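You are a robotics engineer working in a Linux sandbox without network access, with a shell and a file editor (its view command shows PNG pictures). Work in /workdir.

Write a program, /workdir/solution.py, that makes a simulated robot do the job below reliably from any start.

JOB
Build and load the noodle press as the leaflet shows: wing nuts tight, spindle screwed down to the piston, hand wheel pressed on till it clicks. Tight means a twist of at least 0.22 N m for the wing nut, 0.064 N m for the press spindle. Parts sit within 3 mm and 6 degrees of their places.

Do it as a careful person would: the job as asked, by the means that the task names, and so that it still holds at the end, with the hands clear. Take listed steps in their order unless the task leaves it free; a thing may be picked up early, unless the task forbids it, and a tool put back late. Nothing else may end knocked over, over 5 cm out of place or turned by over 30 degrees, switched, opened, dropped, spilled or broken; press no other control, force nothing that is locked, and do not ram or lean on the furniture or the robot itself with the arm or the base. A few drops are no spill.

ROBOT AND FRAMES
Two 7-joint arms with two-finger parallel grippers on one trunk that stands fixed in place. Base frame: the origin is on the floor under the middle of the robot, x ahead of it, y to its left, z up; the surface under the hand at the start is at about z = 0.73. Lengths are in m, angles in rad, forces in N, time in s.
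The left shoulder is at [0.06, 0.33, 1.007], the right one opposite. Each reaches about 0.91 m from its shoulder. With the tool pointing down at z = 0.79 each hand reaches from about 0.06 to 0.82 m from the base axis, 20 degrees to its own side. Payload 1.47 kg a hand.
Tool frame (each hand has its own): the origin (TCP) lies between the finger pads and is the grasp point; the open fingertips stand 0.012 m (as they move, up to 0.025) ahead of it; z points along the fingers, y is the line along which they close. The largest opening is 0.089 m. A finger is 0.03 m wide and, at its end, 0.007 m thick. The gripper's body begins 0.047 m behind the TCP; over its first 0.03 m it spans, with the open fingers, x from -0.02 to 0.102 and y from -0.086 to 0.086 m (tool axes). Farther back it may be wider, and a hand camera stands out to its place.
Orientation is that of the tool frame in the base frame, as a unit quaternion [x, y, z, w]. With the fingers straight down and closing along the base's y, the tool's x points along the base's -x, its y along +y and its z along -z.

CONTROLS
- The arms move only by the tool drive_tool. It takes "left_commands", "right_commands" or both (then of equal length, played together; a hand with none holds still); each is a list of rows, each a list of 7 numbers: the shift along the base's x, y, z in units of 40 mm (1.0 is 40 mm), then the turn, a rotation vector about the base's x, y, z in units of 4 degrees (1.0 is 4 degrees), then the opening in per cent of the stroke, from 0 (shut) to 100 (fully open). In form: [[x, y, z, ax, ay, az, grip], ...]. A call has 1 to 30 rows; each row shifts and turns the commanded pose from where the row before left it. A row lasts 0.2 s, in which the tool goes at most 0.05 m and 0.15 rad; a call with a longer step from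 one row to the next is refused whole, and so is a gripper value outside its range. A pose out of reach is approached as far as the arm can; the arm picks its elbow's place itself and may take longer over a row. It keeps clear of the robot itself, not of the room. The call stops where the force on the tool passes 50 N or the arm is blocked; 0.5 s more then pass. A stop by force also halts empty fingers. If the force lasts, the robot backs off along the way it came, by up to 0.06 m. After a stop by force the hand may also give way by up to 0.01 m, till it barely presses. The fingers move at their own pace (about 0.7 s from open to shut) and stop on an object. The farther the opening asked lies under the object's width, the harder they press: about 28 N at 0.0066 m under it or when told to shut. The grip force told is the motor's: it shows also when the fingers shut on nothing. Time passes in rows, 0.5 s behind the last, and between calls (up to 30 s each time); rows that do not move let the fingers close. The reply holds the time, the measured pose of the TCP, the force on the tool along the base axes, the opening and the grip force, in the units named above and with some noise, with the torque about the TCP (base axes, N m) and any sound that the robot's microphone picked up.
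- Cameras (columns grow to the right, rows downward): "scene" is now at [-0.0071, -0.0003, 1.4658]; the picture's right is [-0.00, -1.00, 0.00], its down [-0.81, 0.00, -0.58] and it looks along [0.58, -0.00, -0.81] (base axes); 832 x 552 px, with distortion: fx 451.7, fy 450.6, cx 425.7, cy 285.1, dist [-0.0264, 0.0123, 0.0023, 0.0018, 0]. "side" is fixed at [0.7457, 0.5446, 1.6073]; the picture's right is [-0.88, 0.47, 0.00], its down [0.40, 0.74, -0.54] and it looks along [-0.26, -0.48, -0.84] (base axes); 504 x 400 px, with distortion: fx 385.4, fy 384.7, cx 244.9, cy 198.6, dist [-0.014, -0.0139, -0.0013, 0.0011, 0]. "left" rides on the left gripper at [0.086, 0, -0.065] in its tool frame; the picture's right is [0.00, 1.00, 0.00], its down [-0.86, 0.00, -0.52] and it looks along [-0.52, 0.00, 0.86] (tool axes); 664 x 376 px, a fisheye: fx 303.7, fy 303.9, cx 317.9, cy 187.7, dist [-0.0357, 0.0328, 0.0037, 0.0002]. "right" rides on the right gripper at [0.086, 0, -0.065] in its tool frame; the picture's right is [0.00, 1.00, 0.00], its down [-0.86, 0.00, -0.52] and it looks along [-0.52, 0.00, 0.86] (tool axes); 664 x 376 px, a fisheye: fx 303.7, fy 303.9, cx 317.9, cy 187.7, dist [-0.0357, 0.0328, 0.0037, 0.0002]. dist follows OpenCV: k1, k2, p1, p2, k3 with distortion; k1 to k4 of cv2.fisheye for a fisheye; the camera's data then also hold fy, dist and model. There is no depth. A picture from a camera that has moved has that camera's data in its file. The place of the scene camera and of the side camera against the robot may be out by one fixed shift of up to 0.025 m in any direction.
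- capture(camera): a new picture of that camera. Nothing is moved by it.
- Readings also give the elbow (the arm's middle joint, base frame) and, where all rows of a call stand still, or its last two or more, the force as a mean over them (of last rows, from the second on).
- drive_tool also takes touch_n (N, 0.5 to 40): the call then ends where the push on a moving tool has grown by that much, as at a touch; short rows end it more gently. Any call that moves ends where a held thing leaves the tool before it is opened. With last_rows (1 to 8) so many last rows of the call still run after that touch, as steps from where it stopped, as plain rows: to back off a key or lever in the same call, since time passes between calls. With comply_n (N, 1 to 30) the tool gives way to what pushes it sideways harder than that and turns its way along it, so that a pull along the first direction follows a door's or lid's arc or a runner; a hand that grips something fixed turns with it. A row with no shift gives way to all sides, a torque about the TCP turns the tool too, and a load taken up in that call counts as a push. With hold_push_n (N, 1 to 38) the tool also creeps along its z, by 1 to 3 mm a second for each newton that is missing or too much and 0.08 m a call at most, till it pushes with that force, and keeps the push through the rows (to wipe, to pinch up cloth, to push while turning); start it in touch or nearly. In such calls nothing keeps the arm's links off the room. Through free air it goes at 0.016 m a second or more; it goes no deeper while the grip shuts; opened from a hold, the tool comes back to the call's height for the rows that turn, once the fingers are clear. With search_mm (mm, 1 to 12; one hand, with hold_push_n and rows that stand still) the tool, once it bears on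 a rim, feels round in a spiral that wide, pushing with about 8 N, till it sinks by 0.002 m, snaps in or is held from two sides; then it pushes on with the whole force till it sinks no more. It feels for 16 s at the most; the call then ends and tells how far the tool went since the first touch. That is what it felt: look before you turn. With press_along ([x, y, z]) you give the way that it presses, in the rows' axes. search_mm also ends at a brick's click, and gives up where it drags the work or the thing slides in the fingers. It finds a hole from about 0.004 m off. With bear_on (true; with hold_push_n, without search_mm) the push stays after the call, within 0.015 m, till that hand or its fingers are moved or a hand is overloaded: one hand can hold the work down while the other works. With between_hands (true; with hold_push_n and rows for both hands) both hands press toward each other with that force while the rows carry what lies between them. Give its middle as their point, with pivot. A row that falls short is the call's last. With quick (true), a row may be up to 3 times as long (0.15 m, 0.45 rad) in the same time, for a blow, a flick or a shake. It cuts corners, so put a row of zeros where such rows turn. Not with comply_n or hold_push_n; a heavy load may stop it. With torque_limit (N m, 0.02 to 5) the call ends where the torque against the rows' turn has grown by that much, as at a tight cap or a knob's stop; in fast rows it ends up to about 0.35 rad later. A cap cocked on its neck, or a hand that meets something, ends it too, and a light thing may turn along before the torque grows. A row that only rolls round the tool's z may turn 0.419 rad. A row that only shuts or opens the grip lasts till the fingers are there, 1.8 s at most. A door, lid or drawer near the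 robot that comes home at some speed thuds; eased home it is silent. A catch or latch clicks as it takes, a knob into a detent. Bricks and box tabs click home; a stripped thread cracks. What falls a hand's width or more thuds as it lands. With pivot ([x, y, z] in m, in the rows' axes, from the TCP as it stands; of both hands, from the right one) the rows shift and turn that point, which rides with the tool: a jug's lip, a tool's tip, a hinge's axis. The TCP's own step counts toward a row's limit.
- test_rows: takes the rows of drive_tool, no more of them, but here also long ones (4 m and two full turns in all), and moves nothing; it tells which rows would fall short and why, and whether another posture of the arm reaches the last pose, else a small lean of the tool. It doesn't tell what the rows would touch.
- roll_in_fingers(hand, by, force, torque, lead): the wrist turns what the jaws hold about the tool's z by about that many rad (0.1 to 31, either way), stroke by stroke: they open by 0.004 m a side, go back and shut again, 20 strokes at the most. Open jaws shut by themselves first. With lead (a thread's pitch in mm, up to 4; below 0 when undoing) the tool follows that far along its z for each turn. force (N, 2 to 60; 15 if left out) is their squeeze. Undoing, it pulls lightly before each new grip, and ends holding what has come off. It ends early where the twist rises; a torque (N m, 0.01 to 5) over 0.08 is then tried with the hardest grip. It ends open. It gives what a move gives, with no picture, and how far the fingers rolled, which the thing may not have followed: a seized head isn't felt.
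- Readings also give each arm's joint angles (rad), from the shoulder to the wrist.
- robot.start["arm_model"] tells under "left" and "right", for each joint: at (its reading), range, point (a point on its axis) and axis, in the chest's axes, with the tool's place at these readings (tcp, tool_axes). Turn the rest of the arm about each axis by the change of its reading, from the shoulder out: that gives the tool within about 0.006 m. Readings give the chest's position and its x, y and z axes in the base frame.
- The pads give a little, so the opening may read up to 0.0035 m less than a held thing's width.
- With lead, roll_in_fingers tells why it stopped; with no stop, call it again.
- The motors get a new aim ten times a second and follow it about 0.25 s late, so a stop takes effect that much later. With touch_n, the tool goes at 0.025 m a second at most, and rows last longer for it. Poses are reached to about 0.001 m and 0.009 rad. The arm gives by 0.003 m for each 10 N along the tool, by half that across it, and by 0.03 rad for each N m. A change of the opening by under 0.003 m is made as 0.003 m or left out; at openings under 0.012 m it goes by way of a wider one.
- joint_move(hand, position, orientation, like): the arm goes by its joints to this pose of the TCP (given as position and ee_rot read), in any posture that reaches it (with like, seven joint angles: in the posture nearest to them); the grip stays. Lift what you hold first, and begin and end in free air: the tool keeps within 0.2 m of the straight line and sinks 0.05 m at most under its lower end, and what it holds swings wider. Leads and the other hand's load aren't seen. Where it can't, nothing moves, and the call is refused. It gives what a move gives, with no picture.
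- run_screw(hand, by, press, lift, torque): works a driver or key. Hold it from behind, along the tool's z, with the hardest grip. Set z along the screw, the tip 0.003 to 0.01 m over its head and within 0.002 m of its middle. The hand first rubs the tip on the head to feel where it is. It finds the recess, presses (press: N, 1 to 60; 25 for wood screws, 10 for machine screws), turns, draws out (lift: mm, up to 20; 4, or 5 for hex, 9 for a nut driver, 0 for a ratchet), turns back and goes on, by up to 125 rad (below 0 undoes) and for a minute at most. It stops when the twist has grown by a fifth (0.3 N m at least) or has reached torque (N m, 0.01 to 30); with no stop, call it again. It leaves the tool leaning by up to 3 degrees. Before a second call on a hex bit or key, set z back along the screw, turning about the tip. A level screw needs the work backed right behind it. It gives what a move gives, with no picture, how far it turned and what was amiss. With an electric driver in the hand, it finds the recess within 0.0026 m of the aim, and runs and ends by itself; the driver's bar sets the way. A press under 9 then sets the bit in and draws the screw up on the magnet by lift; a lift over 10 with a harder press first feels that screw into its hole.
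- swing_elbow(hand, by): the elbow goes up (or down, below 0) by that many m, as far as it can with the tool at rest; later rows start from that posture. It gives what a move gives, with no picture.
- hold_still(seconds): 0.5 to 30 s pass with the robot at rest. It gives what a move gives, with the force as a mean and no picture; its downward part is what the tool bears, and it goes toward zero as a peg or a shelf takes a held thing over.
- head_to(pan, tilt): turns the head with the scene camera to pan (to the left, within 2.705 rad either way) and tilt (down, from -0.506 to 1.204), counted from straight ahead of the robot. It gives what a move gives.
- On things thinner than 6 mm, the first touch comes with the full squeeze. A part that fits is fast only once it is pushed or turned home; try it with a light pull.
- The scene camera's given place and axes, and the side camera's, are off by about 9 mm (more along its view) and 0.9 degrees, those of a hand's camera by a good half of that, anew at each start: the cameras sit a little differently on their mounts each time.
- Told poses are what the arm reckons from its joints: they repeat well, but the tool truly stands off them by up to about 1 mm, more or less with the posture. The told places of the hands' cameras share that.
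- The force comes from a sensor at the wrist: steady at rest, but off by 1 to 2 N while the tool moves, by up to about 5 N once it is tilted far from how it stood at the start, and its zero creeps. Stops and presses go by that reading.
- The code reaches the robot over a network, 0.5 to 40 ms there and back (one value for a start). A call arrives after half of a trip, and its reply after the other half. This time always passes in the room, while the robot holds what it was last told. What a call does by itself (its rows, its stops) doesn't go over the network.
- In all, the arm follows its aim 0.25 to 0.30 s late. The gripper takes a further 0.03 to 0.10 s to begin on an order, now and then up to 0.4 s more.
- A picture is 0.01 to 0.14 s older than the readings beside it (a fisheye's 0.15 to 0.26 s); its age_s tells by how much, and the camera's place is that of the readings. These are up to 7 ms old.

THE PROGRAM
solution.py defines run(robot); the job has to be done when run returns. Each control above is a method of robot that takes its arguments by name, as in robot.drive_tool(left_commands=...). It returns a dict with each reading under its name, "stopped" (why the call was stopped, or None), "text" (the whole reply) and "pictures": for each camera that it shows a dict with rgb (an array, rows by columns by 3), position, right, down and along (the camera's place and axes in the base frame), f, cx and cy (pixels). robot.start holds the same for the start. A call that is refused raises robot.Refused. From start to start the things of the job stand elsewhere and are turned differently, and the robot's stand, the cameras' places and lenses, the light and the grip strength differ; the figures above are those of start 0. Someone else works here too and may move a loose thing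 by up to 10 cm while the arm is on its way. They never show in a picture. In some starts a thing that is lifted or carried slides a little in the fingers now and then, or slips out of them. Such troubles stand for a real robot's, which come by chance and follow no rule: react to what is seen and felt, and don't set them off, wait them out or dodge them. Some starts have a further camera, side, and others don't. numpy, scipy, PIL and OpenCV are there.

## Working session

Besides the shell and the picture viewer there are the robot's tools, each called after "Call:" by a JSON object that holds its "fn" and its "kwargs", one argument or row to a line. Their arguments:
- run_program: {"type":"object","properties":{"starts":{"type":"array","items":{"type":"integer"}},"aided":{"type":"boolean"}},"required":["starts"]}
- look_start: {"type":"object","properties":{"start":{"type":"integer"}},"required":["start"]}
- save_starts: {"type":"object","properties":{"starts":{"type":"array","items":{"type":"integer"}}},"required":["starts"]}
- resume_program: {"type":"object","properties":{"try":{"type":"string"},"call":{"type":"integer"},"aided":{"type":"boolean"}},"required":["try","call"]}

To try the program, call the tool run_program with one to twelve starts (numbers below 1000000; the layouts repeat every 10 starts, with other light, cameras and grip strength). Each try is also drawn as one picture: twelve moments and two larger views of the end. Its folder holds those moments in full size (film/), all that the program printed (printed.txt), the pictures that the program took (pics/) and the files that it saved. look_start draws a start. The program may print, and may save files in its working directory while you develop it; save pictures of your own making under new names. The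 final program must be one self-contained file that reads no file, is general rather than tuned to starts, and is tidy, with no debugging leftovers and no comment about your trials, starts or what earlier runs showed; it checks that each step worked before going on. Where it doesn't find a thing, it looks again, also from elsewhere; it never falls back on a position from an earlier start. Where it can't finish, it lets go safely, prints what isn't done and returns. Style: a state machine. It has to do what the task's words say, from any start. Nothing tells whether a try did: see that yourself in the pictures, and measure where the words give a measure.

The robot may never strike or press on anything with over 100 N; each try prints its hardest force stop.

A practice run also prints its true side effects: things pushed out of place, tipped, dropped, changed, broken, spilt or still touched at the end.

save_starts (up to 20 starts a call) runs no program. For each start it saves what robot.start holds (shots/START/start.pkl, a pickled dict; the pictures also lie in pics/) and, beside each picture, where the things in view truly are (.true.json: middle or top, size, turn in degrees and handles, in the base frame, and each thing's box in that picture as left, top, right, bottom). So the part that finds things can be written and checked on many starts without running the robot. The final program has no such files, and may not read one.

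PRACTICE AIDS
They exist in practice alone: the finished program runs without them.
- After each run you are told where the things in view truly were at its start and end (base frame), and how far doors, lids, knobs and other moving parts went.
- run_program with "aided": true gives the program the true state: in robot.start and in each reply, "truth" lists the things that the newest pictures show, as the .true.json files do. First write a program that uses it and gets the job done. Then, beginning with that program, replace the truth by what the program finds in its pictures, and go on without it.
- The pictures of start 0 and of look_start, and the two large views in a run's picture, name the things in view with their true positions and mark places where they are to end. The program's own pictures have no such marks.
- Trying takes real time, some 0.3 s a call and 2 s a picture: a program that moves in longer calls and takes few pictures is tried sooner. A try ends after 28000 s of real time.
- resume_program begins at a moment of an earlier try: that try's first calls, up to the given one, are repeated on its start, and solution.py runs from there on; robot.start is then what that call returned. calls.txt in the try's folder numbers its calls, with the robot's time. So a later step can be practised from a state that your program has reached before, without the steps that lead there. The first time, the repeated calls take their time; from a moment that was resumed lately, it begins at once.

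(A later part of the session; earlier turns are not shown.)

```bash
cd /workdir; cat build.sh; wc -l src/*; cat src/00_head* src/10_* src/20_*
```

```text
#!/bin/bash
# build.sh final  |  build.sh "python settings" [experiment.py]
cd /workdir
if [ "$1" = final ]; then cat src/*.py > solution.py; else
{ cat src/*.py; echo; echo "STOP=99; TMAX=9999; PRELOAD=None; SKIP=(); RESUME=None; EXPERIMENT=None; STATES='survey choose approach take carry align insert release check recover search give_up finish screw tighten press loosen wipe divert push'.split()"; echo "$1"; cat devtail.py; [ -n "$2" ] && cat "$2"; } > solution.py; fi
python3 -c "import ast;ast.parse(open('solution.py').read())"
    13 src/00_head.py
   236 src/10_geometry.py
   145 src/20_parts.py
   200 src/30_view.py
    66 src/40_mount.py
   239 src/50_find.py
   194 src/60_arm.py
   379 src/70_plan.py
    60 src/80_steps.py
   146 src/85_bench.py
   510 src/90_job.py
  2188 total
"""Builds and loads the noodle press as its leaflet shows."""

import contextlib
import functools
import itertools
from dataclasses import dataclass, field, replace

import cv2
import numpy as np
from scipy.optimize import least_squares
from scipy.spatial import cKDTree
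from scipy.spatial.transform import Rotation

# ---------------------------------------------------------------- geometry

UP = np.array([0.0, 0.0, 1.0])
SKIN_STEP = 0.004
EDGE_STEP = 0.003
GRAZE = 0.0003
RANDOM = np.random.default_rng(0)


def frame(position=(0, 0, 0), rotation=None):
    pose = np.eye(4)
    pose[:3, 3] = position
    if rotation is not None:
        pose[:3, :3] = rotation
    return pose


def turn(axes, *degrees):
    return frame(rotation=Rotation.from_euler(axes, np.squeeze(degrees), degrees=True).as_matrix())


def standing(x, y, z, yaw=0.0):
    return frame((x, y, z)) @ turn("z", yaw)


def carry(pose, points):
    return np.asarray(points) @ pose[:3, :3].T + pose[:3, 3]


def shifted(pose, shift):
    return frame(shift) @ pose


def twisted(pose, twist):
    """The pose shifted by twist[:3] and turned about its own origin by twist[3:]."""
    return frame(pose[:3, 3] + twist[:3], Rotation.from_rotvec(twist[3:]).as_matrix() @ pose[:3, :3])


def yaw_of(pose):
    """Heading of the x axis in degrees, taken from the y axis so that a lean does not disturb it."""
    return np.degrees(np.arctan2(-pose[0, 1], pose[1, 1]))


def tilt_of(pose):
    return np.degrees(np.arccos(np.clip(pose[2, 2], -1, 1)))


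def gap(a, b):
    return float(np.linalg.norm(a[:3, 3] - b[:3, 3]))


def wrapped(degrees, period=360.0):
    return (degrees + period / 2) % period - period / 2


def spaced(low, high, step):
    return np.linspace(low, high, max(2, int(np.ceil(abs(high - low) / step)) + 1))


def grid(*axes):
    return np.stack(np.meshgrid(*axes, indexing="ij"), -1).reshape(-1, len(axes))


def noise(*size):
    return RANDOM.standard_normal(size)


def segment(a, b):
    """Points inside the line from a to b, each with the line's direction."""
    a, b = np.asarray(a, float), np.asarray(b, float)
    length = np.linalg.norm(b - a)
    count = max(1, int(length / EDGE_STEP))
    along = (np.arange(count)[:, None] + 0.5) / count
    return np.hstack([a + along * (b - a), np.tile((b - a) / length, (count, 1))])


class Tube:
    """An upright cylinder with an optional bore."""

    def __init__(self, colour, outer, inner, low, high, x=0.0, y=0.0, drawn=True):
        self.colour, self.outer, self.inner, self.low, self.high = colour, outer, inner, low, high
        self.centre, self.drawn = np.array([x, y, 0.0]), drawn

    def circle(self, radius, z, step):
        count = max(16, int(2 * np.pi * radius / step))
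        angle = np.arange(count) * 2 * np.pi / count
        cos, sin = np.cos(angle), np.sin(angle)
        return np.column_stack([self.centre[0] + radius * cos, self.centre[1] + radius * sin, z + 0 * cos,
                                -sin, cos, 0 * cos])

    def edges(self):
        radii = [self.outer, self.inner] if self.inner else [self.outer]
        return np.vstack([self.circle(r, z, EDGE_STEP) for r in radii for z in (self.low, self.high)])

    def patches(self):
        """Small convex pieces that make up the solid, each by its corners."""
        rims = np.stack([self.circle(r, z, np.inf)[:, :3] for r in (self.outer, self.inner) for z in (self.low, self.high)], 1)
        return np.hstack([rims, np.roll(rims, 1, 0)])

    def outline(self, eye):
        away = eye[:2] - self.centre[:2]
        distance = np.linalg.norm(away)
        if distance < 1.5 * self.outer:
            return []
        angles = np.arctan2(away[1], away[0]) + np.arccos(self.outer / distance) * np.array([-1, 1])
        feet = [self.centre + self.outer * np.array([np.cos(a), np.sin(a), 0]) for a in angles]
        return [segment(foot + self.low * UP, foot + self.high * UP) for foot in feet]

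    def skin(self):
        walls = [(r, z) for r in (self.outer, self.inner) if r for z in spaced(self.low, self.high, SKIN_STEP)]
        ends = [(r, z) for r in spaced(self.inner, self.outer, SKIN_STEP) for z in (self.low, self.high)]
        return np.vstack([self.circle(r, z, SKIN_STEP)[:, :3] for r, z in sorted(set(walls + ends))])

    def distance(self, points):
        """How far the points are at least outside the solid; below zero inside it."""
        radius = np.linalg.norm(points[:, :2] - self.centre[:2], axis=1)
        bore = self.inner - radius if self.inner else radius - self.outer
        return np.max([radius - self.outer, bore, self.low - points[:, 2], points[:, 2] - self.high], 0)

    def blocks(self, start, ray):
        start = start - self.centre
        a = (ray[:, :2] ** 2).sum(1) + 1e-12
        b = (start[:, :2] * ray[:, :2]).sum(1)
        c = (start[:, :2] ** 2).sum(1)

        def within(radius):
            root = np.sqrt(np.maximum(b * b - a * (c - radius * radius), 0))
            return (-b - root) / a, (-b + root) / a

        ends = (np.array([[self.low + GRAZE], [self.high - GRAZE]]) - start[:, 2]) / (ray[:, 2] + 1e-12)
        enter, leave = within(self.outer - GRAZE)
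        enter = np.maximum(np.maximum(enter, ends.min(0)), 0)
        leave = np.minimum(np.minimum(leave, ends.max(0)), 1)
        if not self.inner:
            return leave > enter
        bore_in, bore_out = within(self.inner + GRAZE)
        return (leave > enter) & ((enter < bore_in) | (leave > bore_out))


class Prism:
    """A convex outline in the x-z plane, drawn out along y."""

    def __init__(self, colour, corners, y_low, y_high, drawn=True):
        self.colour, self.drawn = colour, drawn
        self.sides = (min(y_low, y_high), max(y_low, y_high))
        self.corners = np.array(corners, float)
        self.spans = list(zip(self.corners, np.roll(self.corners, -1, 0)))
        planes = [[0, -1, 0, self.sides[0]], [0, 1, 0, -self.sides[1]]]
        for a, b in self.spans:
            normal = np.array([b[1] - a[1], a[0] - b[0]]) / np.linalg.norm(b - a)
            normal *= np.sign(normal @ (a - self.corners.mean(0)))
            planes.append([normal[0], 0, normal[1], -normal @ a])
        self.planes = np.array(planes)
        self.vertices = np.array([(x, y, z) for x, z in corners for y in self.sides])

    def edges(self):
        lines = [segment((a[0], y, a[1]), (b[0], y, b[1])) for a, b in self.spans for y in self.sides]
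        return np.vstack(lines + [segment((x, self.sides[0], z), (x, self.sides[1], z)) for x, z in self.corners])

    def patches(self):
        return self.edges()[None, :, :3]

    def outline(self, eye):
        return []

    def skin(self):
        low, high = self.corners.min(0), self.corners.max(0)
        ends = grid(spaced(low[0], high[0], SKIN_STEP), self.sides, spaced(low[1], high[1], SKIN_STEP))
        rim = np.vstack([a + spaced(0, 1, SKIN_STEP / np.linalg.norm(b - a))[1:, None] * (b - a) for a, b in self.spans])
        walls = [np.insert(rim, 1, y, axis=1) for y in spaced(*self.sides, SKIN_STEP)[1:-1]]
        return np.vstack([ends[self.distance(ends) < 1e-6], *walls])

    def distance(self, points):
        return (self.planes[:, :3] @ points.T + self.planes[:, 3:]).max(0)

    def blocks(self, start, ray):
        speed = ray @ self.planes[:, :3].T + 1e-12
        cross = -(start @ self.planes[:, :3].T + self.planes[:, 3] + GRAZE) / speed
        return np.where(speed > 0, cross, 1).min(1) > np.where(speed < 0, cross, 0).max(1)


def box(colour, xs, ys, zs, drawn=True):
    return Prism(colour, [(xs[0], zs[0]), (xs[1], zs[0]), (xs[1], zs[1]), (xs[0], zs[1])], *ys, drawn)


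class Shape:
    """A rigid union of solids, with the edges that a camera can see on it and points all over its surface."""

    def __init__(self, *solids):
        self.solids = solids
        skins = [solid.skin() for solid in solids]
        skins = [skin[~self.buried(skin, solid, -1e-4)] for solid, skin in zip(solids, skins)]
        self.skin = np.vstack(skins)
        self.colours = np.concatenate([[solid.colour] * len(skin) for solid, skin in zip(solids, skins)])
        self.low, self.high = self.skin.min(0), self.skin.max(0)
        self.middle = (self.low + self.high) / 2
        self.radius = np.linalg.norm(self.skin - self.middle, axis=1).max()
        self.round = all(isinstance(solid, Tube) for solid in solids)

    def fixed_edges(self):
        return np.vstack([self.exposed(solid, solid.edges()) for solid in self.solids if solid.drawn])

    def halo(self):
        """Points in the air close around the shape."""
        points = grid(*[spaced(low - 0.007, high + 0.007, 0.003) for low, high in zip(self.low, self.high)])
        return points[self.holds(points, 0.007) & ~self.holds(points, 0.003)]

    def buried(self, points, own, margin):
        return np.any([np.zeros(len(points), bool)] + [s.distance(points) < margin for s in self.solids if s is not own], 0)

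    def exposed(self, solid, edges):
        return edges[~self.buried(edges[:, :3], solid, 1e-4)]

    def edges(self, eye):
        outlines = [self.exposed(s, line) for s in self.solids if s.drawn for line in s.outline(eye)]
        return np.vstack([self.fixed_edges, *outlines])

    def holds(self, points, margin=0.0):
        return self.buried(points, None, margin)

    def hides(self, pose, points, eye):
        """Which of the points this shape, standing at the pose, hides from the eye."""
        rays = eye - points
        to_middle = carry(pose, self.middle) - points
        along = np.clip((to_middle * rays).sum(1) / (rays * rays).sum(1), 0, 1)
        near = np.linalg.norm(to_middle - along[:, None] * rays, axis=1) < self.radius
        if near.any():
            start, ray = carry(np.linalg.inv(pose), points[near]), rays[near] @ pose[:3, :3]
            near[near] = np.any([solid.blocks(start, ray) for solid in self.solids], 0)
        return near


# ---------------------------------------------------------------- the parts and the hand

TABLE = 0.730
PLATE = 0.014
RING_TOP = PLATE + 0.004
ROD_X, ROD_Y, ROD_TOP = 0.095, 0.013, 0.176
DIE_X, DIE_Y = 0.0885, -0.0315
EYE = 0.012
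RIB = 0.024
SIDES = (-1, 1)


def die(colour):
    return Shape(Tube(colour, 0.026, 0.0213, 0.012, 0.024), Tube(colour, 0.0205, 0.017, 0, 0.0119),
                 Tube(colour, 0.017, 0, 0, 0.004, drawn=False))


def cross_piece(outer, inner, height):
    """The yoke or the bridge: a middle ring with a bar and an eye on either side."""
    bars = [box("steel", (side * (outer - 0.004), side * 0.086), (-0.0105, 0.0105), (0, EYE)) for side in SIDES]
    eyes = [Tube("steel", 0.0147, 0.005, 0, EYE, x=side * ROD_X) for side in SIDES]
    return Shape(Tube("steel", outer, inner, 0, height), *bars, *eyes)


def wing(side):
    corners = [(0.008, 0.001), (0.020, 0.009), (0.021, 0.0215), (0.012, 0.0215), (0.008, 0.010)]
    return Prism("brass", [(side * x, z) for x, z in corners], -0.002, 0.002)


SHAPES = {
    "base": Shape(Tube("green", 0.0425, 0.0395, PLATE, RING_TOP - 0.001, y=ROD_Y),
                  box("green", (-0.125, 0.125), (-0.065, 0.065), (0, PLATE - 0.002)),
                  box("green", (-0.123, 0.123), (-0.063, 0.063), (0.001, PLATE), drawn=False),
                  *[Tube("green", 0.0252, 0.022, PLATE, RING_TOP, side * DIE_X, DIE_Y) for side in SIDES],
                  *[Tube("chrome", 0.004, 0, PLATE, ROD_TOP, side * ROD_X, ROD_Y) for side in SIDES]),
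    "rod": Shape(Tube("chrome", 0.004, 0, PLATE, ROD_TOP)),
    "stand": Shape(Tube("beech", 0.018, 0.0067, 0.012, 0.041, x=0.045),
                   box("beech", (-0.085, 0.085), (-0.035, 0.035), (0, 0.012)),
                   box("beech", (-0.046, -0.034), (-0.028, 0.028), (0.012, RIB))),
    "bowl": Shape(Tube("blue", 0.045, 0.042, 0.026, 0.029), Tube("white", 0.043, 0.040, 0.016, 0.0259, drawn=False),
                  Tube("white", 0.040, 0.037, 0.003, 0.016, drawn=False), Tube("white", 0.037, 0, 0, 0.003, drawn=False)),
    "sieve": Shape(Tube("bamboo", 0.0295, 0.0265, 0, 0.038), Tube("bamboo", 0.0264, 0, 0.001, 0.003, drawn=False)),
    "short pillar": Shape(Tube("walnut", 0.0123, 0.005, 0, 0.050)),
    "long pillar": Shape(Tube("walnut", 0.0123, 0.005, 0, 0.070)),
    "yoke": cross_piece(0.0293, 0.0217, EYE),
    "bridge": cross_piece(0.016, 0.0065, 0.020),
    "brass die": die("brass"),
    "copper die": die("copper"),
    "black die": die("black"),
    "seal": Shape(Tube("red", 0.020, 0.017, 0, 0.004)),
    "barrel": Shape(Tube("brass", 0.020, 0.0173, 0, 0.050)),
    "dough": Shape(Tube("white", 0.016, 0, 0.003, 0.045), Tube("white", 0.013, 0, 0, 0.048)),
    "piston": Shape(Tube("walnut", 0.0165, 0, 0, 0.024)),
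    "wing nut": Shape(Tube("brass", 0.009, 0.0043, 0, 0.010), wing(-1), wing(1)),
    "spindle": Shape(Tube("chrome", 0.014, 0, 0.0521, 0.064), Tube("chrome", 0.005, 0, 0, 0.016),
                     Tube("chrome", 0.006, 0, 0.016, 0.052), Tube("chrome", 0.0048, 0, 0.0641, 0.075)),
    "wheel": Shape(Tube("red", 0.0288, 0.022, 0.002, 0.0118), Tube("red", 0.0268, 0.024, 0.012, 0.014),
                   Tube("red", 0.011, 0.006, 0, 0.014), Tube("red", 0.0218, 0.0112, 0.001, 0.008, drawn=False)),
    "leaflet": Shape(Prism("white", [(0, 0), (0.165, 0), (0.165, 0.286)], -0.212, 0.212)),
}

# Brightness, red over green and green over blue of each material, as logarithms against the table's: middle and spread.
TINTS = {
    "table": ((-0.2, 0.01, 0.02), (0.5, 0.05, 0.09)),
    "side table": ((-0.3, -0.40, -0.10), (0.5, 0.10, 0.10)),
    "brass": ((-0.70, 0.15, 0.65), (0.6, 0.12, 0.28)),
    "copper": ((-0.90, 0.52, 0.23), (0.6, 0.18, 0.20)),
    "black": ((-1.20, -0.10, -0.26), (0.6, 0.08, 0.12)),
    "steel": ((-0.25, -0.10, -0.24), (0.6, 0.05, 0.08)),
    "chrome": ((-0.35, -0.08, -0.17), (0.6, 0.05, 0.09)),
    "white": ((0.00, -0.07, -0.17), (0.4, 0.04, 0.06)),
    "blue": ((-0.30, -0.11, -0.33), (0.5, 0.06, 0.12)),
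    "walnut": ((-0.65, 0.24, 0.13), (0.5, 0.08, 0.12)),
    "red": ((-0.85, 0.75, -0.08), (0.5, 0.30, 0.18)),
    "bamboo": ((-0.70, 0.08, 0.16), (0.4, 0.05, 0.10)),
    "beech": ((-0.30, 0.14, 0.10), (0.4, 0.07, 0.10)),
    "green": ((-0.90, -0.32, -0.14), (0.5, 0.08, 0.10)),
}


def likeness(tint, colour):
    middle, spread = TINTS[colour]
    return np.exp((tint - np.float32(middle)) ** 2 @ (-0.5 / np.float32(spread) ** 2))


@dataclass(eq=False)
class Thing:
    kind: str
    pose: np.ndarray
    score: float = 0.0
    missing: bool = False

    @property
    def shape(self):
        return SHAPES[self.kind]

    @property
    def middle(self):
        return carry(self.pose, self.shape.middle)

    @property
    def skin(self):
        return carry(self.pose, self.shape.skin)

    @property
    def sunk(self):
        """How deep the thing would be in the table."""
        return max(TABLE - self.skin[:, 2].min(), 0.0)

    def holds(self, points, margin=0.0):
        return self.shape.holds(carry(np.linalg.inv(self.pose), points), margin)


FULL_OPENING = 0.089
FINGERS = [4, 5, 8, 9]
PAD_SETBACK = 0.0015


def fingertip(opening):
    """How far the fingertips stand ahead of the TCP: the fingers swing on links."""
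    return np.sqrt(0.055 ** 2 - (opening / 2 - 0.009) ** 2) - 0.0296


@functools.cache
def hand_shape(opening_mm):
    half, tip = opening_mm / 2000, fingertip(opening_mm / 1000)
    knuckle = np.interp(half, (0, 0.0155, 0.029, 0.0445), (0.055, 0.068, 0.077, 0.087))
    solids = [Prism("dark", [(-0.022, -0.047), (0.022, -0.047), (0.038, -0.14), (0.038, -0.17), (-0.038, -0.17),
                             (-0.038, -0.14)], -0.053, 0.053),
              box("dark", (-0.058, -0.028), (-0.018, 0.018), (-0.135, -0.087)),
              Prism("dark", [(0.076, -0.076), (0.098, -0.063), (0.113, -0.088), (0.091, -0.101)], -0.014, 0.014),
              Prism("dark", [(0.036, -0.116), (0.082, -0.089), (0.088, -0.098), (0.038, -0.129)], -0.006, 0.006)]
    for side in SIDES:
        solids += [box("dark", (-0.015, 0.015), (side * half, side * (half + 0.007)), (tip - 0.008, tip)),
                   box("dark", (-0.016, 0.016), (side * half, side * (half + 0.013)), (tip - 0.045, tip - 0.008)),
                   box("dark", (-0.015, 0.015), (side * half, side * (half + 0.026)), (tip - 0.066, tip - 0.042)),
                   box("dark", (-0.009, 0.009), (side * (half + 0.02), side * knuckle), (tip - 0.092, tip - 0.056))]
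    return Shape(*solids)


@functools.cache
def finger_shape(opening_mm):
    return Shape(*hand_shape(opening_mm).solids[4:])
```

```bash
cd /workdir; cat src/90_*
```

```text
# ---------------------------------------------------------------- the job

# For the left hand, mirrored for the right one: x, y, heading and lean.
LOOKOUTS = [(0.40, 0.22, -160, -10), (0.45, 0.0, -160, -10), (0.62, 0.02, -170, 0), (0.66, 0.28, -150, 0),
            (0.60, 0.15, -90, 0), (0.68, 0.02, -20, -30), (0.72, 0.28, 0, -30), (0.42, 0.22, 0, -25),
            (0.55, 0.32, 80, 0), (0.60, 0.50, 80, 0)]
LOOKOUT_HEIGHT = 0.98
PARKING = (0.30, 0.50, 1.10)
OFFSETS = grid(spaced(-0.004, 0.004, 0.0004), spaced(-0.004, 0.004, 0.0004), [0.0])
PROBES = 14
WOUND_UP = 135
PATIENCE = 12


def lookouts(arm, place, rolls):
    """Tool poses from which the camera sees the place from several sides."""
    over = pointing((min(place[0], 0.74), place[1], max(LOOKOUT_HEIGHT, place[2] + 0.09)), 0)
    return [arm.drawn_in(arm.with_roll(over, roll) @ frame((0.05, 0, 0))) for roll in rolls]


def likely_near(offset, spread):
    """A weight for each of the offsets at which a part is tried on its seat."""
    return 1 / (1 + ((OFFSETS - offset)[:, :2] ** 2).sum(1) / spread ** 2) ** 2


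def after_miss(offset, cue):
    """How a try that stood on the rim changes these weights: the mouth is not there, but rather where the cue points."""
    away = (OFFSETS - offset)[:, :2]
    distance = np.linalg.norm(away, axis=1) + 1e-9
    return (1 - 0.95 * np.exp(-0.5 * (distance / 0.00045) ** 2)) * np.exp(np.clip(away @ cue[:2] / distance, -2, 2))


class Job:
    """A state machine: each state is a method that returns the next one."""

    def __init__(self, robot):
        self.robot = robot
        self.faults = (Trouble, robot.Refused, ValueError, IndexError, cv2.error)
        self.arms = [Arm(robot, "left", 1), Arm(robot, "right", -1)]
        self.bench, self.steps = Bench(), leaflet_steps()
        self.plan, self.views = None, []
        self.held, self.sighted = None, None
        self.begin_step()

    def begin_step(self):
        self.tries, self.failed, self.turned, self.fastened = 0, [], 0.0, False

    def run(self, state=None):
        state = state or self.survey
        while state:
            try:
                state = state()
            except self.faults as trouble:
                print(f"{self.step.kind}: {trouble}")
                if "passed its limit" in str(trouble):
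                    self.bench.doubt_press()
                self.tries += 1
                state = self.recover if self.tries < PATIENCE + 4 else self.give_up

    # The step at hand

    @property
    def remaining(self):
        return self.steps[len(self.bench.built):]

    @property
    def step(self):
        return (self.remaining or self.steps[-1:])[0]

    @property
    def in_hand(self):
        """The part that is held, at the pose that it has now."""
        return replace(self.plan.thing, pose=self.plan.arm.pose @ self.held)

    @property
    def way_home(self):
        """The state that completes this step once its part is in the seat."""
        return {"wing nut": self.screw, "spindle": self.screw, "wheel": self.press, "seal": self.wipe}.get(self.step.kind, self.release)

    def sits(self, thing):
        aside, above, tilt = self.bench.offset(thing, self.step)
        return np.hypot(aside, above) < 0.003 and tilt < 5 and (self.fastened or not self.step.catch)

    def mounted(self, thing):
        """Whether the thing is on its thread or pin, so that it must not be lifted."""
        aside, above, tilt = self.bench.offset(thing, self.step)
        return thing.kind == self.step.kind and self.step.catch and aside < 0.005 and tilt < 12 and -0.006 < above < self.step.catch + 0.004

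    # Moving about

    def room_for(self, arm):
        if self.held is not None and arm is self.plan.arm:
            return clearance(arm, self.bench.obstacles(self.plan.thing), arm.width, (self.plan.thing.shape, self.held))
        return clearance(arm, self.bench.obstacles(), max(arm.width, arm.opening))

    def travel(self, arm, goal):
        """While it is not known where the press stands, the way leads high over it."""
        arm.follow(route(arm, goal, self.room_for(arm), CRUISING_HEIGHT if self.bench.loose("base") else LOOKOUT_HEIGHT - 0.005))
        if arm.elbow[2] < SHOULDER[2] + 0.03:
            arm.lift_elbow()

    def park(self, arm):
        """Brings the arm to its own side; where rows do not get there, by its joints from high over the table."""
        parking = pointing(np.multiply(PARKING, (1, arm.side, 1)), 30 * arm.side)
        try:
            if gap(arm.aim, parking) > 0.02:
                self.travel(arm, parking)
        except Trouble:
            arm.lift_elbow()
            arm.drive(line(arm.aim, shifted(arm.aim, (PARKING[2] - arm.aim[2, 3]) * UP), 0.02))
            if arm.pose[2, 3] < PARKING[2] - 0.06:
                raise
        if arm.drift > 0.35 or gap(arm.aim, parking) > 0.02:
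            arm.straighten_out(parking)

    def make_room_for(self, arm):
        for other in self.arms:
            if other is not arm or arm.drift > 0.7:
                self.park(other)

    def looks_from(self, arm, tools):
        self.make_room_for(arm)
        arm.opening, views = FULL_OPENING, []
        room = self.room_for(arm)
        for tool in filter(lambda tool: room(tool) > SAFE, tools):
            self.travel(arm, tool)
            views.append(arm.look())
        return views

    # Finding and planning

    def survey(self):
        """Looks the table over with both hands, learns how their cameras sit and finds every part.
        A later survey looks from other places."""
        views, bench = [], self.bench
        for arm in self.arms:
            strays = bool(bench.things) * RANDOM.uniform(-1, 1, np.shape(LOOKOUTS)) * (0.04, 0.05, 10, 8)
            own = self.looks_from(arm, [arm.drawn_in(pointing((x, y * arm.side, LOOKOUT_HEIGHT), heading * arm.side, lean))
                                        for x, y, heading, lean in LOOKOUTS + strays])
            correction = mount_error(own)
            arm.mount = arm.mount @ correction
            for view in own:
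                view.pose = view.pose @ correction
            views += own
        bench.things = bench.things or [find_leaflet(views)]
        bench.take_stock(views, WORK_AREA)
        bench.clutter = find_clutter(views, bench.things)
        return self.choose

    def search(self):
        """Looks from all sides at the place where the part was last."""
        thing = self.plan.thing
        arm = min(self.arms, key=lambda arm: np.linalg.norm(arm.shoulder - thing.middle))
        views = self.looks_from(arm, lookouts(arm, thing.middle, range(-125, 126, 50)))
        self.bench.take_stock(views, [(at - 0.16, at + 0.16) for at in thing.middle[:2]])
        return self.survey if thing.missing else self.choose

    def choose(self):
        """Ticks the step off if its part sits. Else plans a move: to the seat, or first to where a better grasp can be had."""
        self.plan, bench, step = None, self.bench, self.step
        if not self.remaining:
            return self.finish
        if self.tries >= PATIENCE:
            return self.give_up
        if not (bench.loose(step.kind) and bench.loose("base")):
            raise Trouble("the part is not to be seen")
        seat = bench.seat(step)
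        thing = min(bench.loose(step.kind), key=lambda thing: gap(thing.pose, seat.poses[0]))
        if self.sits(thing):
            thing.pose = upright(thing, bench.place(step)[2, 3])
            bench.built.append(thing)
            self.begin_step()
            return self.choose
        self.tries += 1
        planner = bench.planner(bench.burden(thing))
        seats = [seat] * (planner.thing is thing)
        if not self.mounted(thing):
            seats = itertools.chain(seats, [replace(seat, final=False)] * (planner.thing.kind == step.kind == "spindle"),
                                    bench.free_seats(planner.thing, tilt_of(planner.thing.pose) - 45 if planner.fallen else 0))
        self.plan = next(filter(None, (planner.plan(self.arms, seat, self.failed) for seat in seats)), None)
        if not (self.plan or self.mounted(thing)):
            self.plan = planner.pushing(self.arms)
        if not self.plan:
            raise Trouble("no grasp reaches the part")
        return self.approach

    # Taking a part

    def approach(self):
        """Brings the open hand near the part and looks whether it still stands there."""
        plan, arm = self.plan, self.plan.arm
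        self.make_room_for(arm)
        arm.set_opening(min(arm.opening, plan.take.opening))
        arm.opening, self.views = plan.take.opening, []
        self.travel(arm, backed_off(plan.take.part @ plan.grasp.pose, HOVER))
        self.sight_part(0.005)
        return self.take if plan.seat else self.push

    def sight_part(self, reach):
        """Looks at the part and carries the planned grasp over to where it is seen; gives the tool's pose.
        Views from one side may leave the height of a lying part open: then it is kept as it was."""
        plan, thing, known = self.plan, self.plan.thing, self.bench.things
        self.views.append(plan.arm.look())
        stands = tilt_of(thing.pose) < 1
        for views, freedoms in ((self.views[-1:] if stands else self.views, None), (self.views, None if stands else ON_TABLE)):
            seen = tracked(thing, views, known, reach, freedoms)
            if 0 < seen.score < 0.15:
                break
            if seen.score > 0.8 * sure(thing.kind) and abs(seen.middle[2] - thing.middle[2]) < 0.005 and seen.sunk < 0.001:
                plan.take.part = seen.pose @ np.linalg.inv(thing.pose) @ plan.take.part
                thing.pose = seen.pose
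                return plan.take.part @ plan.grasp.pose
        raise Trouble("the part is no longer where it was")

    def take(self):
        """Puts the fingers around the part, measures it between them and shuts them."""
        plan, arm, grasp = self.plan, self.plan.arm, self.plan.grasp
        tool = backed_off(plan.take.part @ grasp.pose, 0.007 * grasp.by_wall)
        arm.move(backed_off(tool, 0.045))
        if arm.feel(tool, 0.005):
            raise Trouble("the hand met something on its way to the part")
        arm.follow([tool])
        tool = self.sight_part(0.003)
        if grasp.by_wall:
            arm.move(backed_off(tool, 0.006))
            arm.feel(backed_off(tool, -0.004), 0.0007, 2.5)
            if arm.pose[2, 3] > tool[2, 3] - 0.0009:
                arm.set_opening(0)
                arm.set_opening(plan.take.opening)
                arm.feel(backed_off(tool, -0.008), 0.0007, 4.0)
        elif gap(tool, arm.pose) > 0.001:
            arm.move(tool)
        arm.set_opening(grasp.shut)
        if not arm.grips(grasp):
            raise Trouble("the fingers did not shut on the part")
        self.held = np.linalg.inv(arm.pose) @ plan.take.part
        self.held[1, 3] = np.linalg.inv(grasp.pose)[1, 3]
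        if self.mounted(plan.thing):
            arm.move(plumb((*plan.leave.part[:2, 3], arm.aim[2, 3]), arm.aim))
            return self.way_home
        self.sighted = self.sight_hold(arm.look(), self.held, 0.0015)
        if self.sighted.score > 0.3:
            self.held[1, 3] = self.sighted.pose[1, 3]
        return self.carry

    def push(self):
        """Sets the shut fingers behind a part that no grasp reaches, and pushes it along."""
        plan, arm = self.plan, self.plan.arm
        stroke = (plan.leave.part - plan.take.part)[:3, 3] * (1, 1, 0)
        start = shifted(plan.leave.part @ plan.grasp.pose, -stroke)
        arm.move(backed_off(start, 0.045))
        arm.feel(start, 0.005)
        if gap(arm.aim, start) < 0.003:
            arm.feel(shifted(arm.aim, stroke), 0.004, 7.0)
        arm.move(backed_off(arm.aim, 0.05), 0.008)
        return self.search

    def sight_hold(self, view, held, reach):
        """The part in the tool's frame, as the view shows it: it may have slid between the pads or swung about their middle."""
        plan, pose, across = self.plan, view.tool @ held, view.tool[:3, 1]
        pads = carry(view.tool, (0, 0, fingertip(plan.grasp.width) - 0.006))
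        freedoms = np.array([[*across, 0, 0, 0], [*UP, 0, 0, 0], [*np.cross(across, pose[:3, 3] - pads), *across]])
        seen, score = fit(plan.thing.shape, pose, [view], freedoms, reach, held=True)
        return Thing(plan.thing.kind, np.linalg.inv(view.tool) @ seen, score)

    def check_hold(self, view):
        """Makes sure that the part is still held, and allows for what it has slid since it was last seen."""
        if not self.plan.arm.grips(self.plan.grasp):
            raise Trouble("the part has left the fingers")
        near, far = (self.sight_hold(view, self.sighted.pose, reach) for reach in (0.0015, 0.008))
        seen = far if far.score > near.score + 0.08 else near
        change = seen.pose @ np.linalg.inv(self.sighted.pose)
        if seen.score > 0.3 and np.linalg.norm(seen.skin - self.sighted.skin, axis=1).max() > 0.0025:
            self.held, self.sighted = change @ self.held, seen
            if tilt_of(change) > 8 and self.plan.seat.final:
                raise Trouble("the part has swung in the fingers")

    # Putting it in place

    def carry(self):
        """Lifts the part and brings it over its seat, looking first from the side and then from straight above."""
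        plan, arm = self.plan, self.plan.arm
        lifts = np.array([shifted(arm.aim, height * UP) for height in np.arange(0.035, 0.19, 0.01)])
        free = self.bench.obstacles(plan.thing).around(arm.aim[:3, 3]).distances(plan.thing.shape, lifts @ self.held).min(1)
        arm.move(arm.drawn_in(lifts[np.argmax(free > 0.008)]), 0.008)
        over = shifted(plan.leave.part, (plan.seat.mouth + 0.03 - plan.leave.part[2, 3]) * UP) @ np.linalg.inv(self.held)
        if plan.seat.final and plan.thing.kind in THREADS:
            over = arm.with_roll(over, WOUND_UP)
            plan.leave.part[:3, :3] = (over @ self.held)[:3, :3]
        back, room = -0.03 * over[:3, 0] * (1, 1, 0) / np.linalg.norm(over[:2, 0]), self.room_for(arm)
        asides = (arm.drawn_in(shifted(over, carry(turn("z", yaw), back) + height * UP))
                  for height in (0.015, 0.06, 0.12) for yaw in (0, 40, -40, 80, -80) if plan.seat.on_press)
        self.views = []
        for tool in [*itertools.islice(filter(lambda tool: room(tool) > SAFE, asides), 1), over]:
            self.travel(arm, tool)
            self.views.append(arm.look())
        return self.align

    def align(self):
        """Measures how the part sits in the fingers and where its seat is, with the same camera."""
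        plan = self.plan
        self.check_hold(self.views[-1])
        if plan.seat.on_press:
            for view in self.views:
                view.hide(Thing(plan.thing.kind, view.tool @ self.held))
            self.bench.sight_press(self.views, self.step.receiver, self.bench.besides(plan.thing))
            poses = self.bench.seat(self.step).poses
            plan.leave.part = poses[np.einsum("nij,ij->n", poses[:, :3, :3], plan.leave.part[:3, :3]).argmax()]
        return self.loosen if plan.grasp.by_wall and plan.seat.on_press else self.insert

    def loosen(self):
        """The seal clings to the inner finger: the outer one is opened clear of the die, and the inner one takes it in alone."""
        plan, arm = self.plan, self.plan.arm
        arm.move(shifted(plan.leave.part, (plan.seat.mouth + 0.003 - plan.leave.part[2, 3]) * UP) @ np.linalg.inv(self.held))
        width = arm.width
        arm.set_opening(width + 0.011)
        self.held[1, 3] += np.sign(self.held[1, 3]) * (arm.width - width) / 2
        plan.leave.drop = 0.0
        return self.insert

    def insert(self):
        """Lowers the part by feel; where it stands on a rim, it is tried a little to the side, the way the rim pushes it."""
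        plan, arm = self.plan, self.plan.arm
        rim = plan.seat.mouth - plan.leave.part[2, 3]
        enough = plan.leave.drop + np.clip(0.6 * (rim - plan.leave.drop), 0.002, 0.005)
        belief, unloaded, self.turned = likely_near(0, 0.0012), arm.force, 0.0
        for probe in range(PROBES):
            seated = plan.leave.part @ np.linalg.inv(self.held)
            aimed, level = shifted(seated, OFFSETS[belief.argmax()]), max(rim, plan.leave.drop) + 0.004
            arm.move(shifted(aimed, level * UP))
            above, unloaded = arm.pose, (unloaded + arm.force) / 2
            self.lower(aimed, level)
            reached, slid = (arm.pose - seated)[:3, 3], (arm.pose - above)[:3, 3]
            if reached[2] < enough or not plan.seat.on_press:
                return self.way_home if plan.seat.final else self.release
            if reached[2] < rim - 0.007:
                rim, belief = reached[2], likely_near(reached, 0.0008)
            belief = belief ** 0.85 * after_miss(reached, 2 * (arm.force - unloaded) + 600 * slid)
            if probe % 4 == 3 and not plan.grasp.by_wall:
                self.check_hold(arm.look())
        arm.move(shifted(arm.aim, 0.02 * UP), 0.005)
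        raise Trouble("the part does not go into its seat")

    def lower(self, seated, level):
        """Goes down from this level over the seat till something is felt, slowly at both ends of the way."""
        arm, last = self.plan.arm, self.plan.leave.drop or -0.003
        for height, step, push in ((max(level - 0.03, last), 0.001, self.step.push), (last + 0.007, 0.004, 6.0), (last, 0.001, 5.0)):
            if height < level and arm.feel(shifted(seated, height * UP), step, push):
                break
            level = min(level, height)

    def screw(self):
        """Turns the part down its thread stroke by stroke, with a light push, till it bears."""
        arm, thread = self.plan.arm, THREADS[self.step.kind]
        while self.turned < 2 * thread.whole:
            if arm.wrist_roll < 45 - WOUND_UP:
                self.regrip(thread)
            before = arm.wrist_roll
            stopped = arm.roll(before + WOUND_UP, thread.pace, 0.0015, torque_limit=thread.bearing)
            self.turned += before - arm.wrist_roll
            if stopped and self.turned < 0.6 * thread.whole:
                raise Trouble("the thread binds before the part is down")
            if stopped:
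                return self.tighten
        raise Trouble("the thread does not take")

    def regrip(self, thread):
        """Opens, turns back by a stroke and shuts again, at the height from which the part is driven home."""
        arm, grasp = self.plan.arm, self.plan.grasp
        height = self.bench.place(self.step)[2, 3] + thread.tips + fingertip(grasp.width)
        arm.set_opening(thread.clear)
        arm.roll(-thread.stroke, 22, arm.aim[2, 3] - height)
        arm.set_opening(0)
        if not arm.grips(grasp):
            raise Trouble("the part is not on its thread")

    def tighten(self):
        """Twists on in small steps till the wrist feels the twist that is wanted."""
        plan, arm, thread = self.plan, self.plan.arm, THREADS[self.step.kind]
        arm.set_opening(thread.clear)
        slack = arm.resting_twist()
        arm.set_opening(0)
        if arm.wrist_roll < 70 - WOUND_UP:
            self.regrip(thread)
        for _ in range(32):
            arm.roll(2.5, 2.5)
            if arm.torque[2] - slack > thread.tight and arm.resting_twist() - slack > 0.85 * thread.tight:
                self.fastened, plan.leave.opening = True, thread.clear
                return self.release
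        self.tries += 1
        return self.screw if self.tries < PATIENCE else self.recover

    def press(self):
        """Lets go of the wheel on its pin and presses on its hub with the shut fingers till it clicks."""
        plan, arm = self.plan, self.plan.arm
        plan.thing.pose, arm.sounds = self.in_hand.pose, ""
        arm.set_opening(plan.leave.opening)
        self.held, place = None, self.bench.place(self.step)
        on_hub = plumb(carry(place, (plan.thing.shape.high[2] + fingertip(0)) * UP), arm.aim)
        arm.move(backed_off(on_hub, 0.016))
        arm.set_opening(0)
        for push in (25, 31, 37):
            arm.feel(backed_off(on_hub, -0.04), 0.002, push)
            self.fastened = any(sound in arm.sounds for sound in ("snap", "click"))
            if self.fastened:
                break
        arm.move(backed_off(on_hub, 0.04), 0.008)
        if not self.fastened:
            raise Trouble("the wheel does not click")
        plan.thing.pose = place
        arm.set_opening(FULL_OPENING)
        return self.check

    def wipe(self):
        """Wipes the seal off the inner finger against the die's wall, till it is seen to lie in the die."""
        plan, arm, thing = self.plan, self.plan.arm, self.plan.thing
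        seated, opening = arm.aim, arm.opening
        thing.pose, self.held = self.bench.place(self.step), None
        for spread in (0.022, 0.025, 0.028):
            arm.set_opening(opening)
            if gap(arm.aim, seated) > 0.01:
                arm.move(backed_off(seated, 0.03))
                arm.feel(seated, 0.001)
            arm.set_opening(opening + spread)
            arm.set_opening(opening + 0.011)
            arm.move(backed_off(seated, 0.05), 0.008)
            if lines(thing, self.bench.named(self.step.receiver), arm.look()):
                return self.choose
        raise Trouble("the seal does not stay in the die")

    def release(self):
        """Lets go and draws the hand back. A part that is not left standing comes to rest in its own way."""
        plan, arm, thing = self.plan, self.plan.arm, self.plan.thing
        thing.pose, stands = self.in_hand.pose, tilt_of(plan.leave.part) < 1
        if stands:
            thing.pose = upright(thing, plan.leave.part[2, 3] - self.fastened * self.step.catch)
        arm.set_opening(plan.leave.opening)
        self.held = None
        arm.move(backed_off(arm.aim, 0.05), 0.008)
        return self.check if stands else self.search

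    def check(self):
        """Looks whether the part stands where it was left; in doubt, from other sides too."""
        plan, arm, thing = self.plan, self.plan.arm, self.plan.thing
        views, slips = [arm.look()], range(0, 41, 10) if thing.kind == "wing nut" else [0]
        for tool in [*lookouts(arm, thing.middle, np.clip(arm.wrist_roll + np.array([0, -70, 70]), -140, 140)), None]:
            seen = max((tracked(replace(thing, pose=thing.pose @ turn("z", slip)), views, self.bench.things, 0.003)
                        for slip in slips), key=lambda fit: fit.score)
            if seen.score > sure(thing.kind) and (not plan.seat.final or self.sits(seen)):
                thing.pose = seen.pose
                return self.choose
            if tool is None:
                raise Trouble("the part is not seen where it was left")
            views += self.looks_from(arm, [tool])

    # When something has gone wrong, and at the end

    def recover(self):
        """Sets down what the hand still holds, or draws the empty hand back to look for the part."""
        if not self.plan:
            return self.survey if self.tries < PATIENCE else self.give_up
        plan, arm, thing = self.plan, self.plan.arm, self.plan.thing
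        self.failed.append((arm, plan.grasp))
        if self.held is not None:
            thing.pose = self.in_hand.pose
            arm.set_opening(plan.grasp.shut)
            if plan.grasp.by_wall and arm.grips(plan.grasp):
                self.held[1, 3] = self.sighted.pose[1, 3]
                return self.carry
            if arm.grips(plan.grasp) and not self.mounted(thing):
                return self.divert
            if not self.mounted(thing):
                thing.pose = upright(thing, TABLE)
            self.held = None
        arm.set_opening(max(plan.take.opening, arm.opening))
        arm.drive(line(arm.aim, arm.drawn_in(backed_off(arm.aim, 0.05)), 0.008))
        arm.lift_elbow()
        return self.search

    def divert(self):
        """Finds a free spot for the held part, from where it can be taken anew."""
        plan = self.plan
        planner, grasp = self.bench.planner(plan.thing), replace(plan.grasp, pose=np.linalg.inv(self.held))
        for seat in self.bench.free_seats(plan.thing, 90):
            leave = planner.leaving(plan.arm, grasp, seat, planner.others.around(seat.poses[0, :3, 3]), 7.0)
            if leave.part is not None:
                plan.seat, plan.leave = seat, leave
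                return self.carry
        raise Trouble("there is no spot to set the part down")

    def give_up(self):
        """Lowers what is still held till it touches, lets go of it and tells what is left."""
        print("Not done:", ", ".join(step.kind for step in self.remaining))
        with contextlib.suppress(*self.faults):
            if self.held is not None:
                arm = self.plan.arm
                arm.feel(shifted(arm.aim, (TABLE - arm.aim[2, 3]) * UP), 0.003)
                arm.set_opening(arm.width + 0.02)
                self.held = None
                arm.move(backed_off(arm.aim, 0.05), 0.008)
        return self.finish

    def finish(self):
        for arm in self.arms:
            with contextlib.suppress(*self.faults):
                self.park(arm)


def run(robot):
    Job(robot).run()
```

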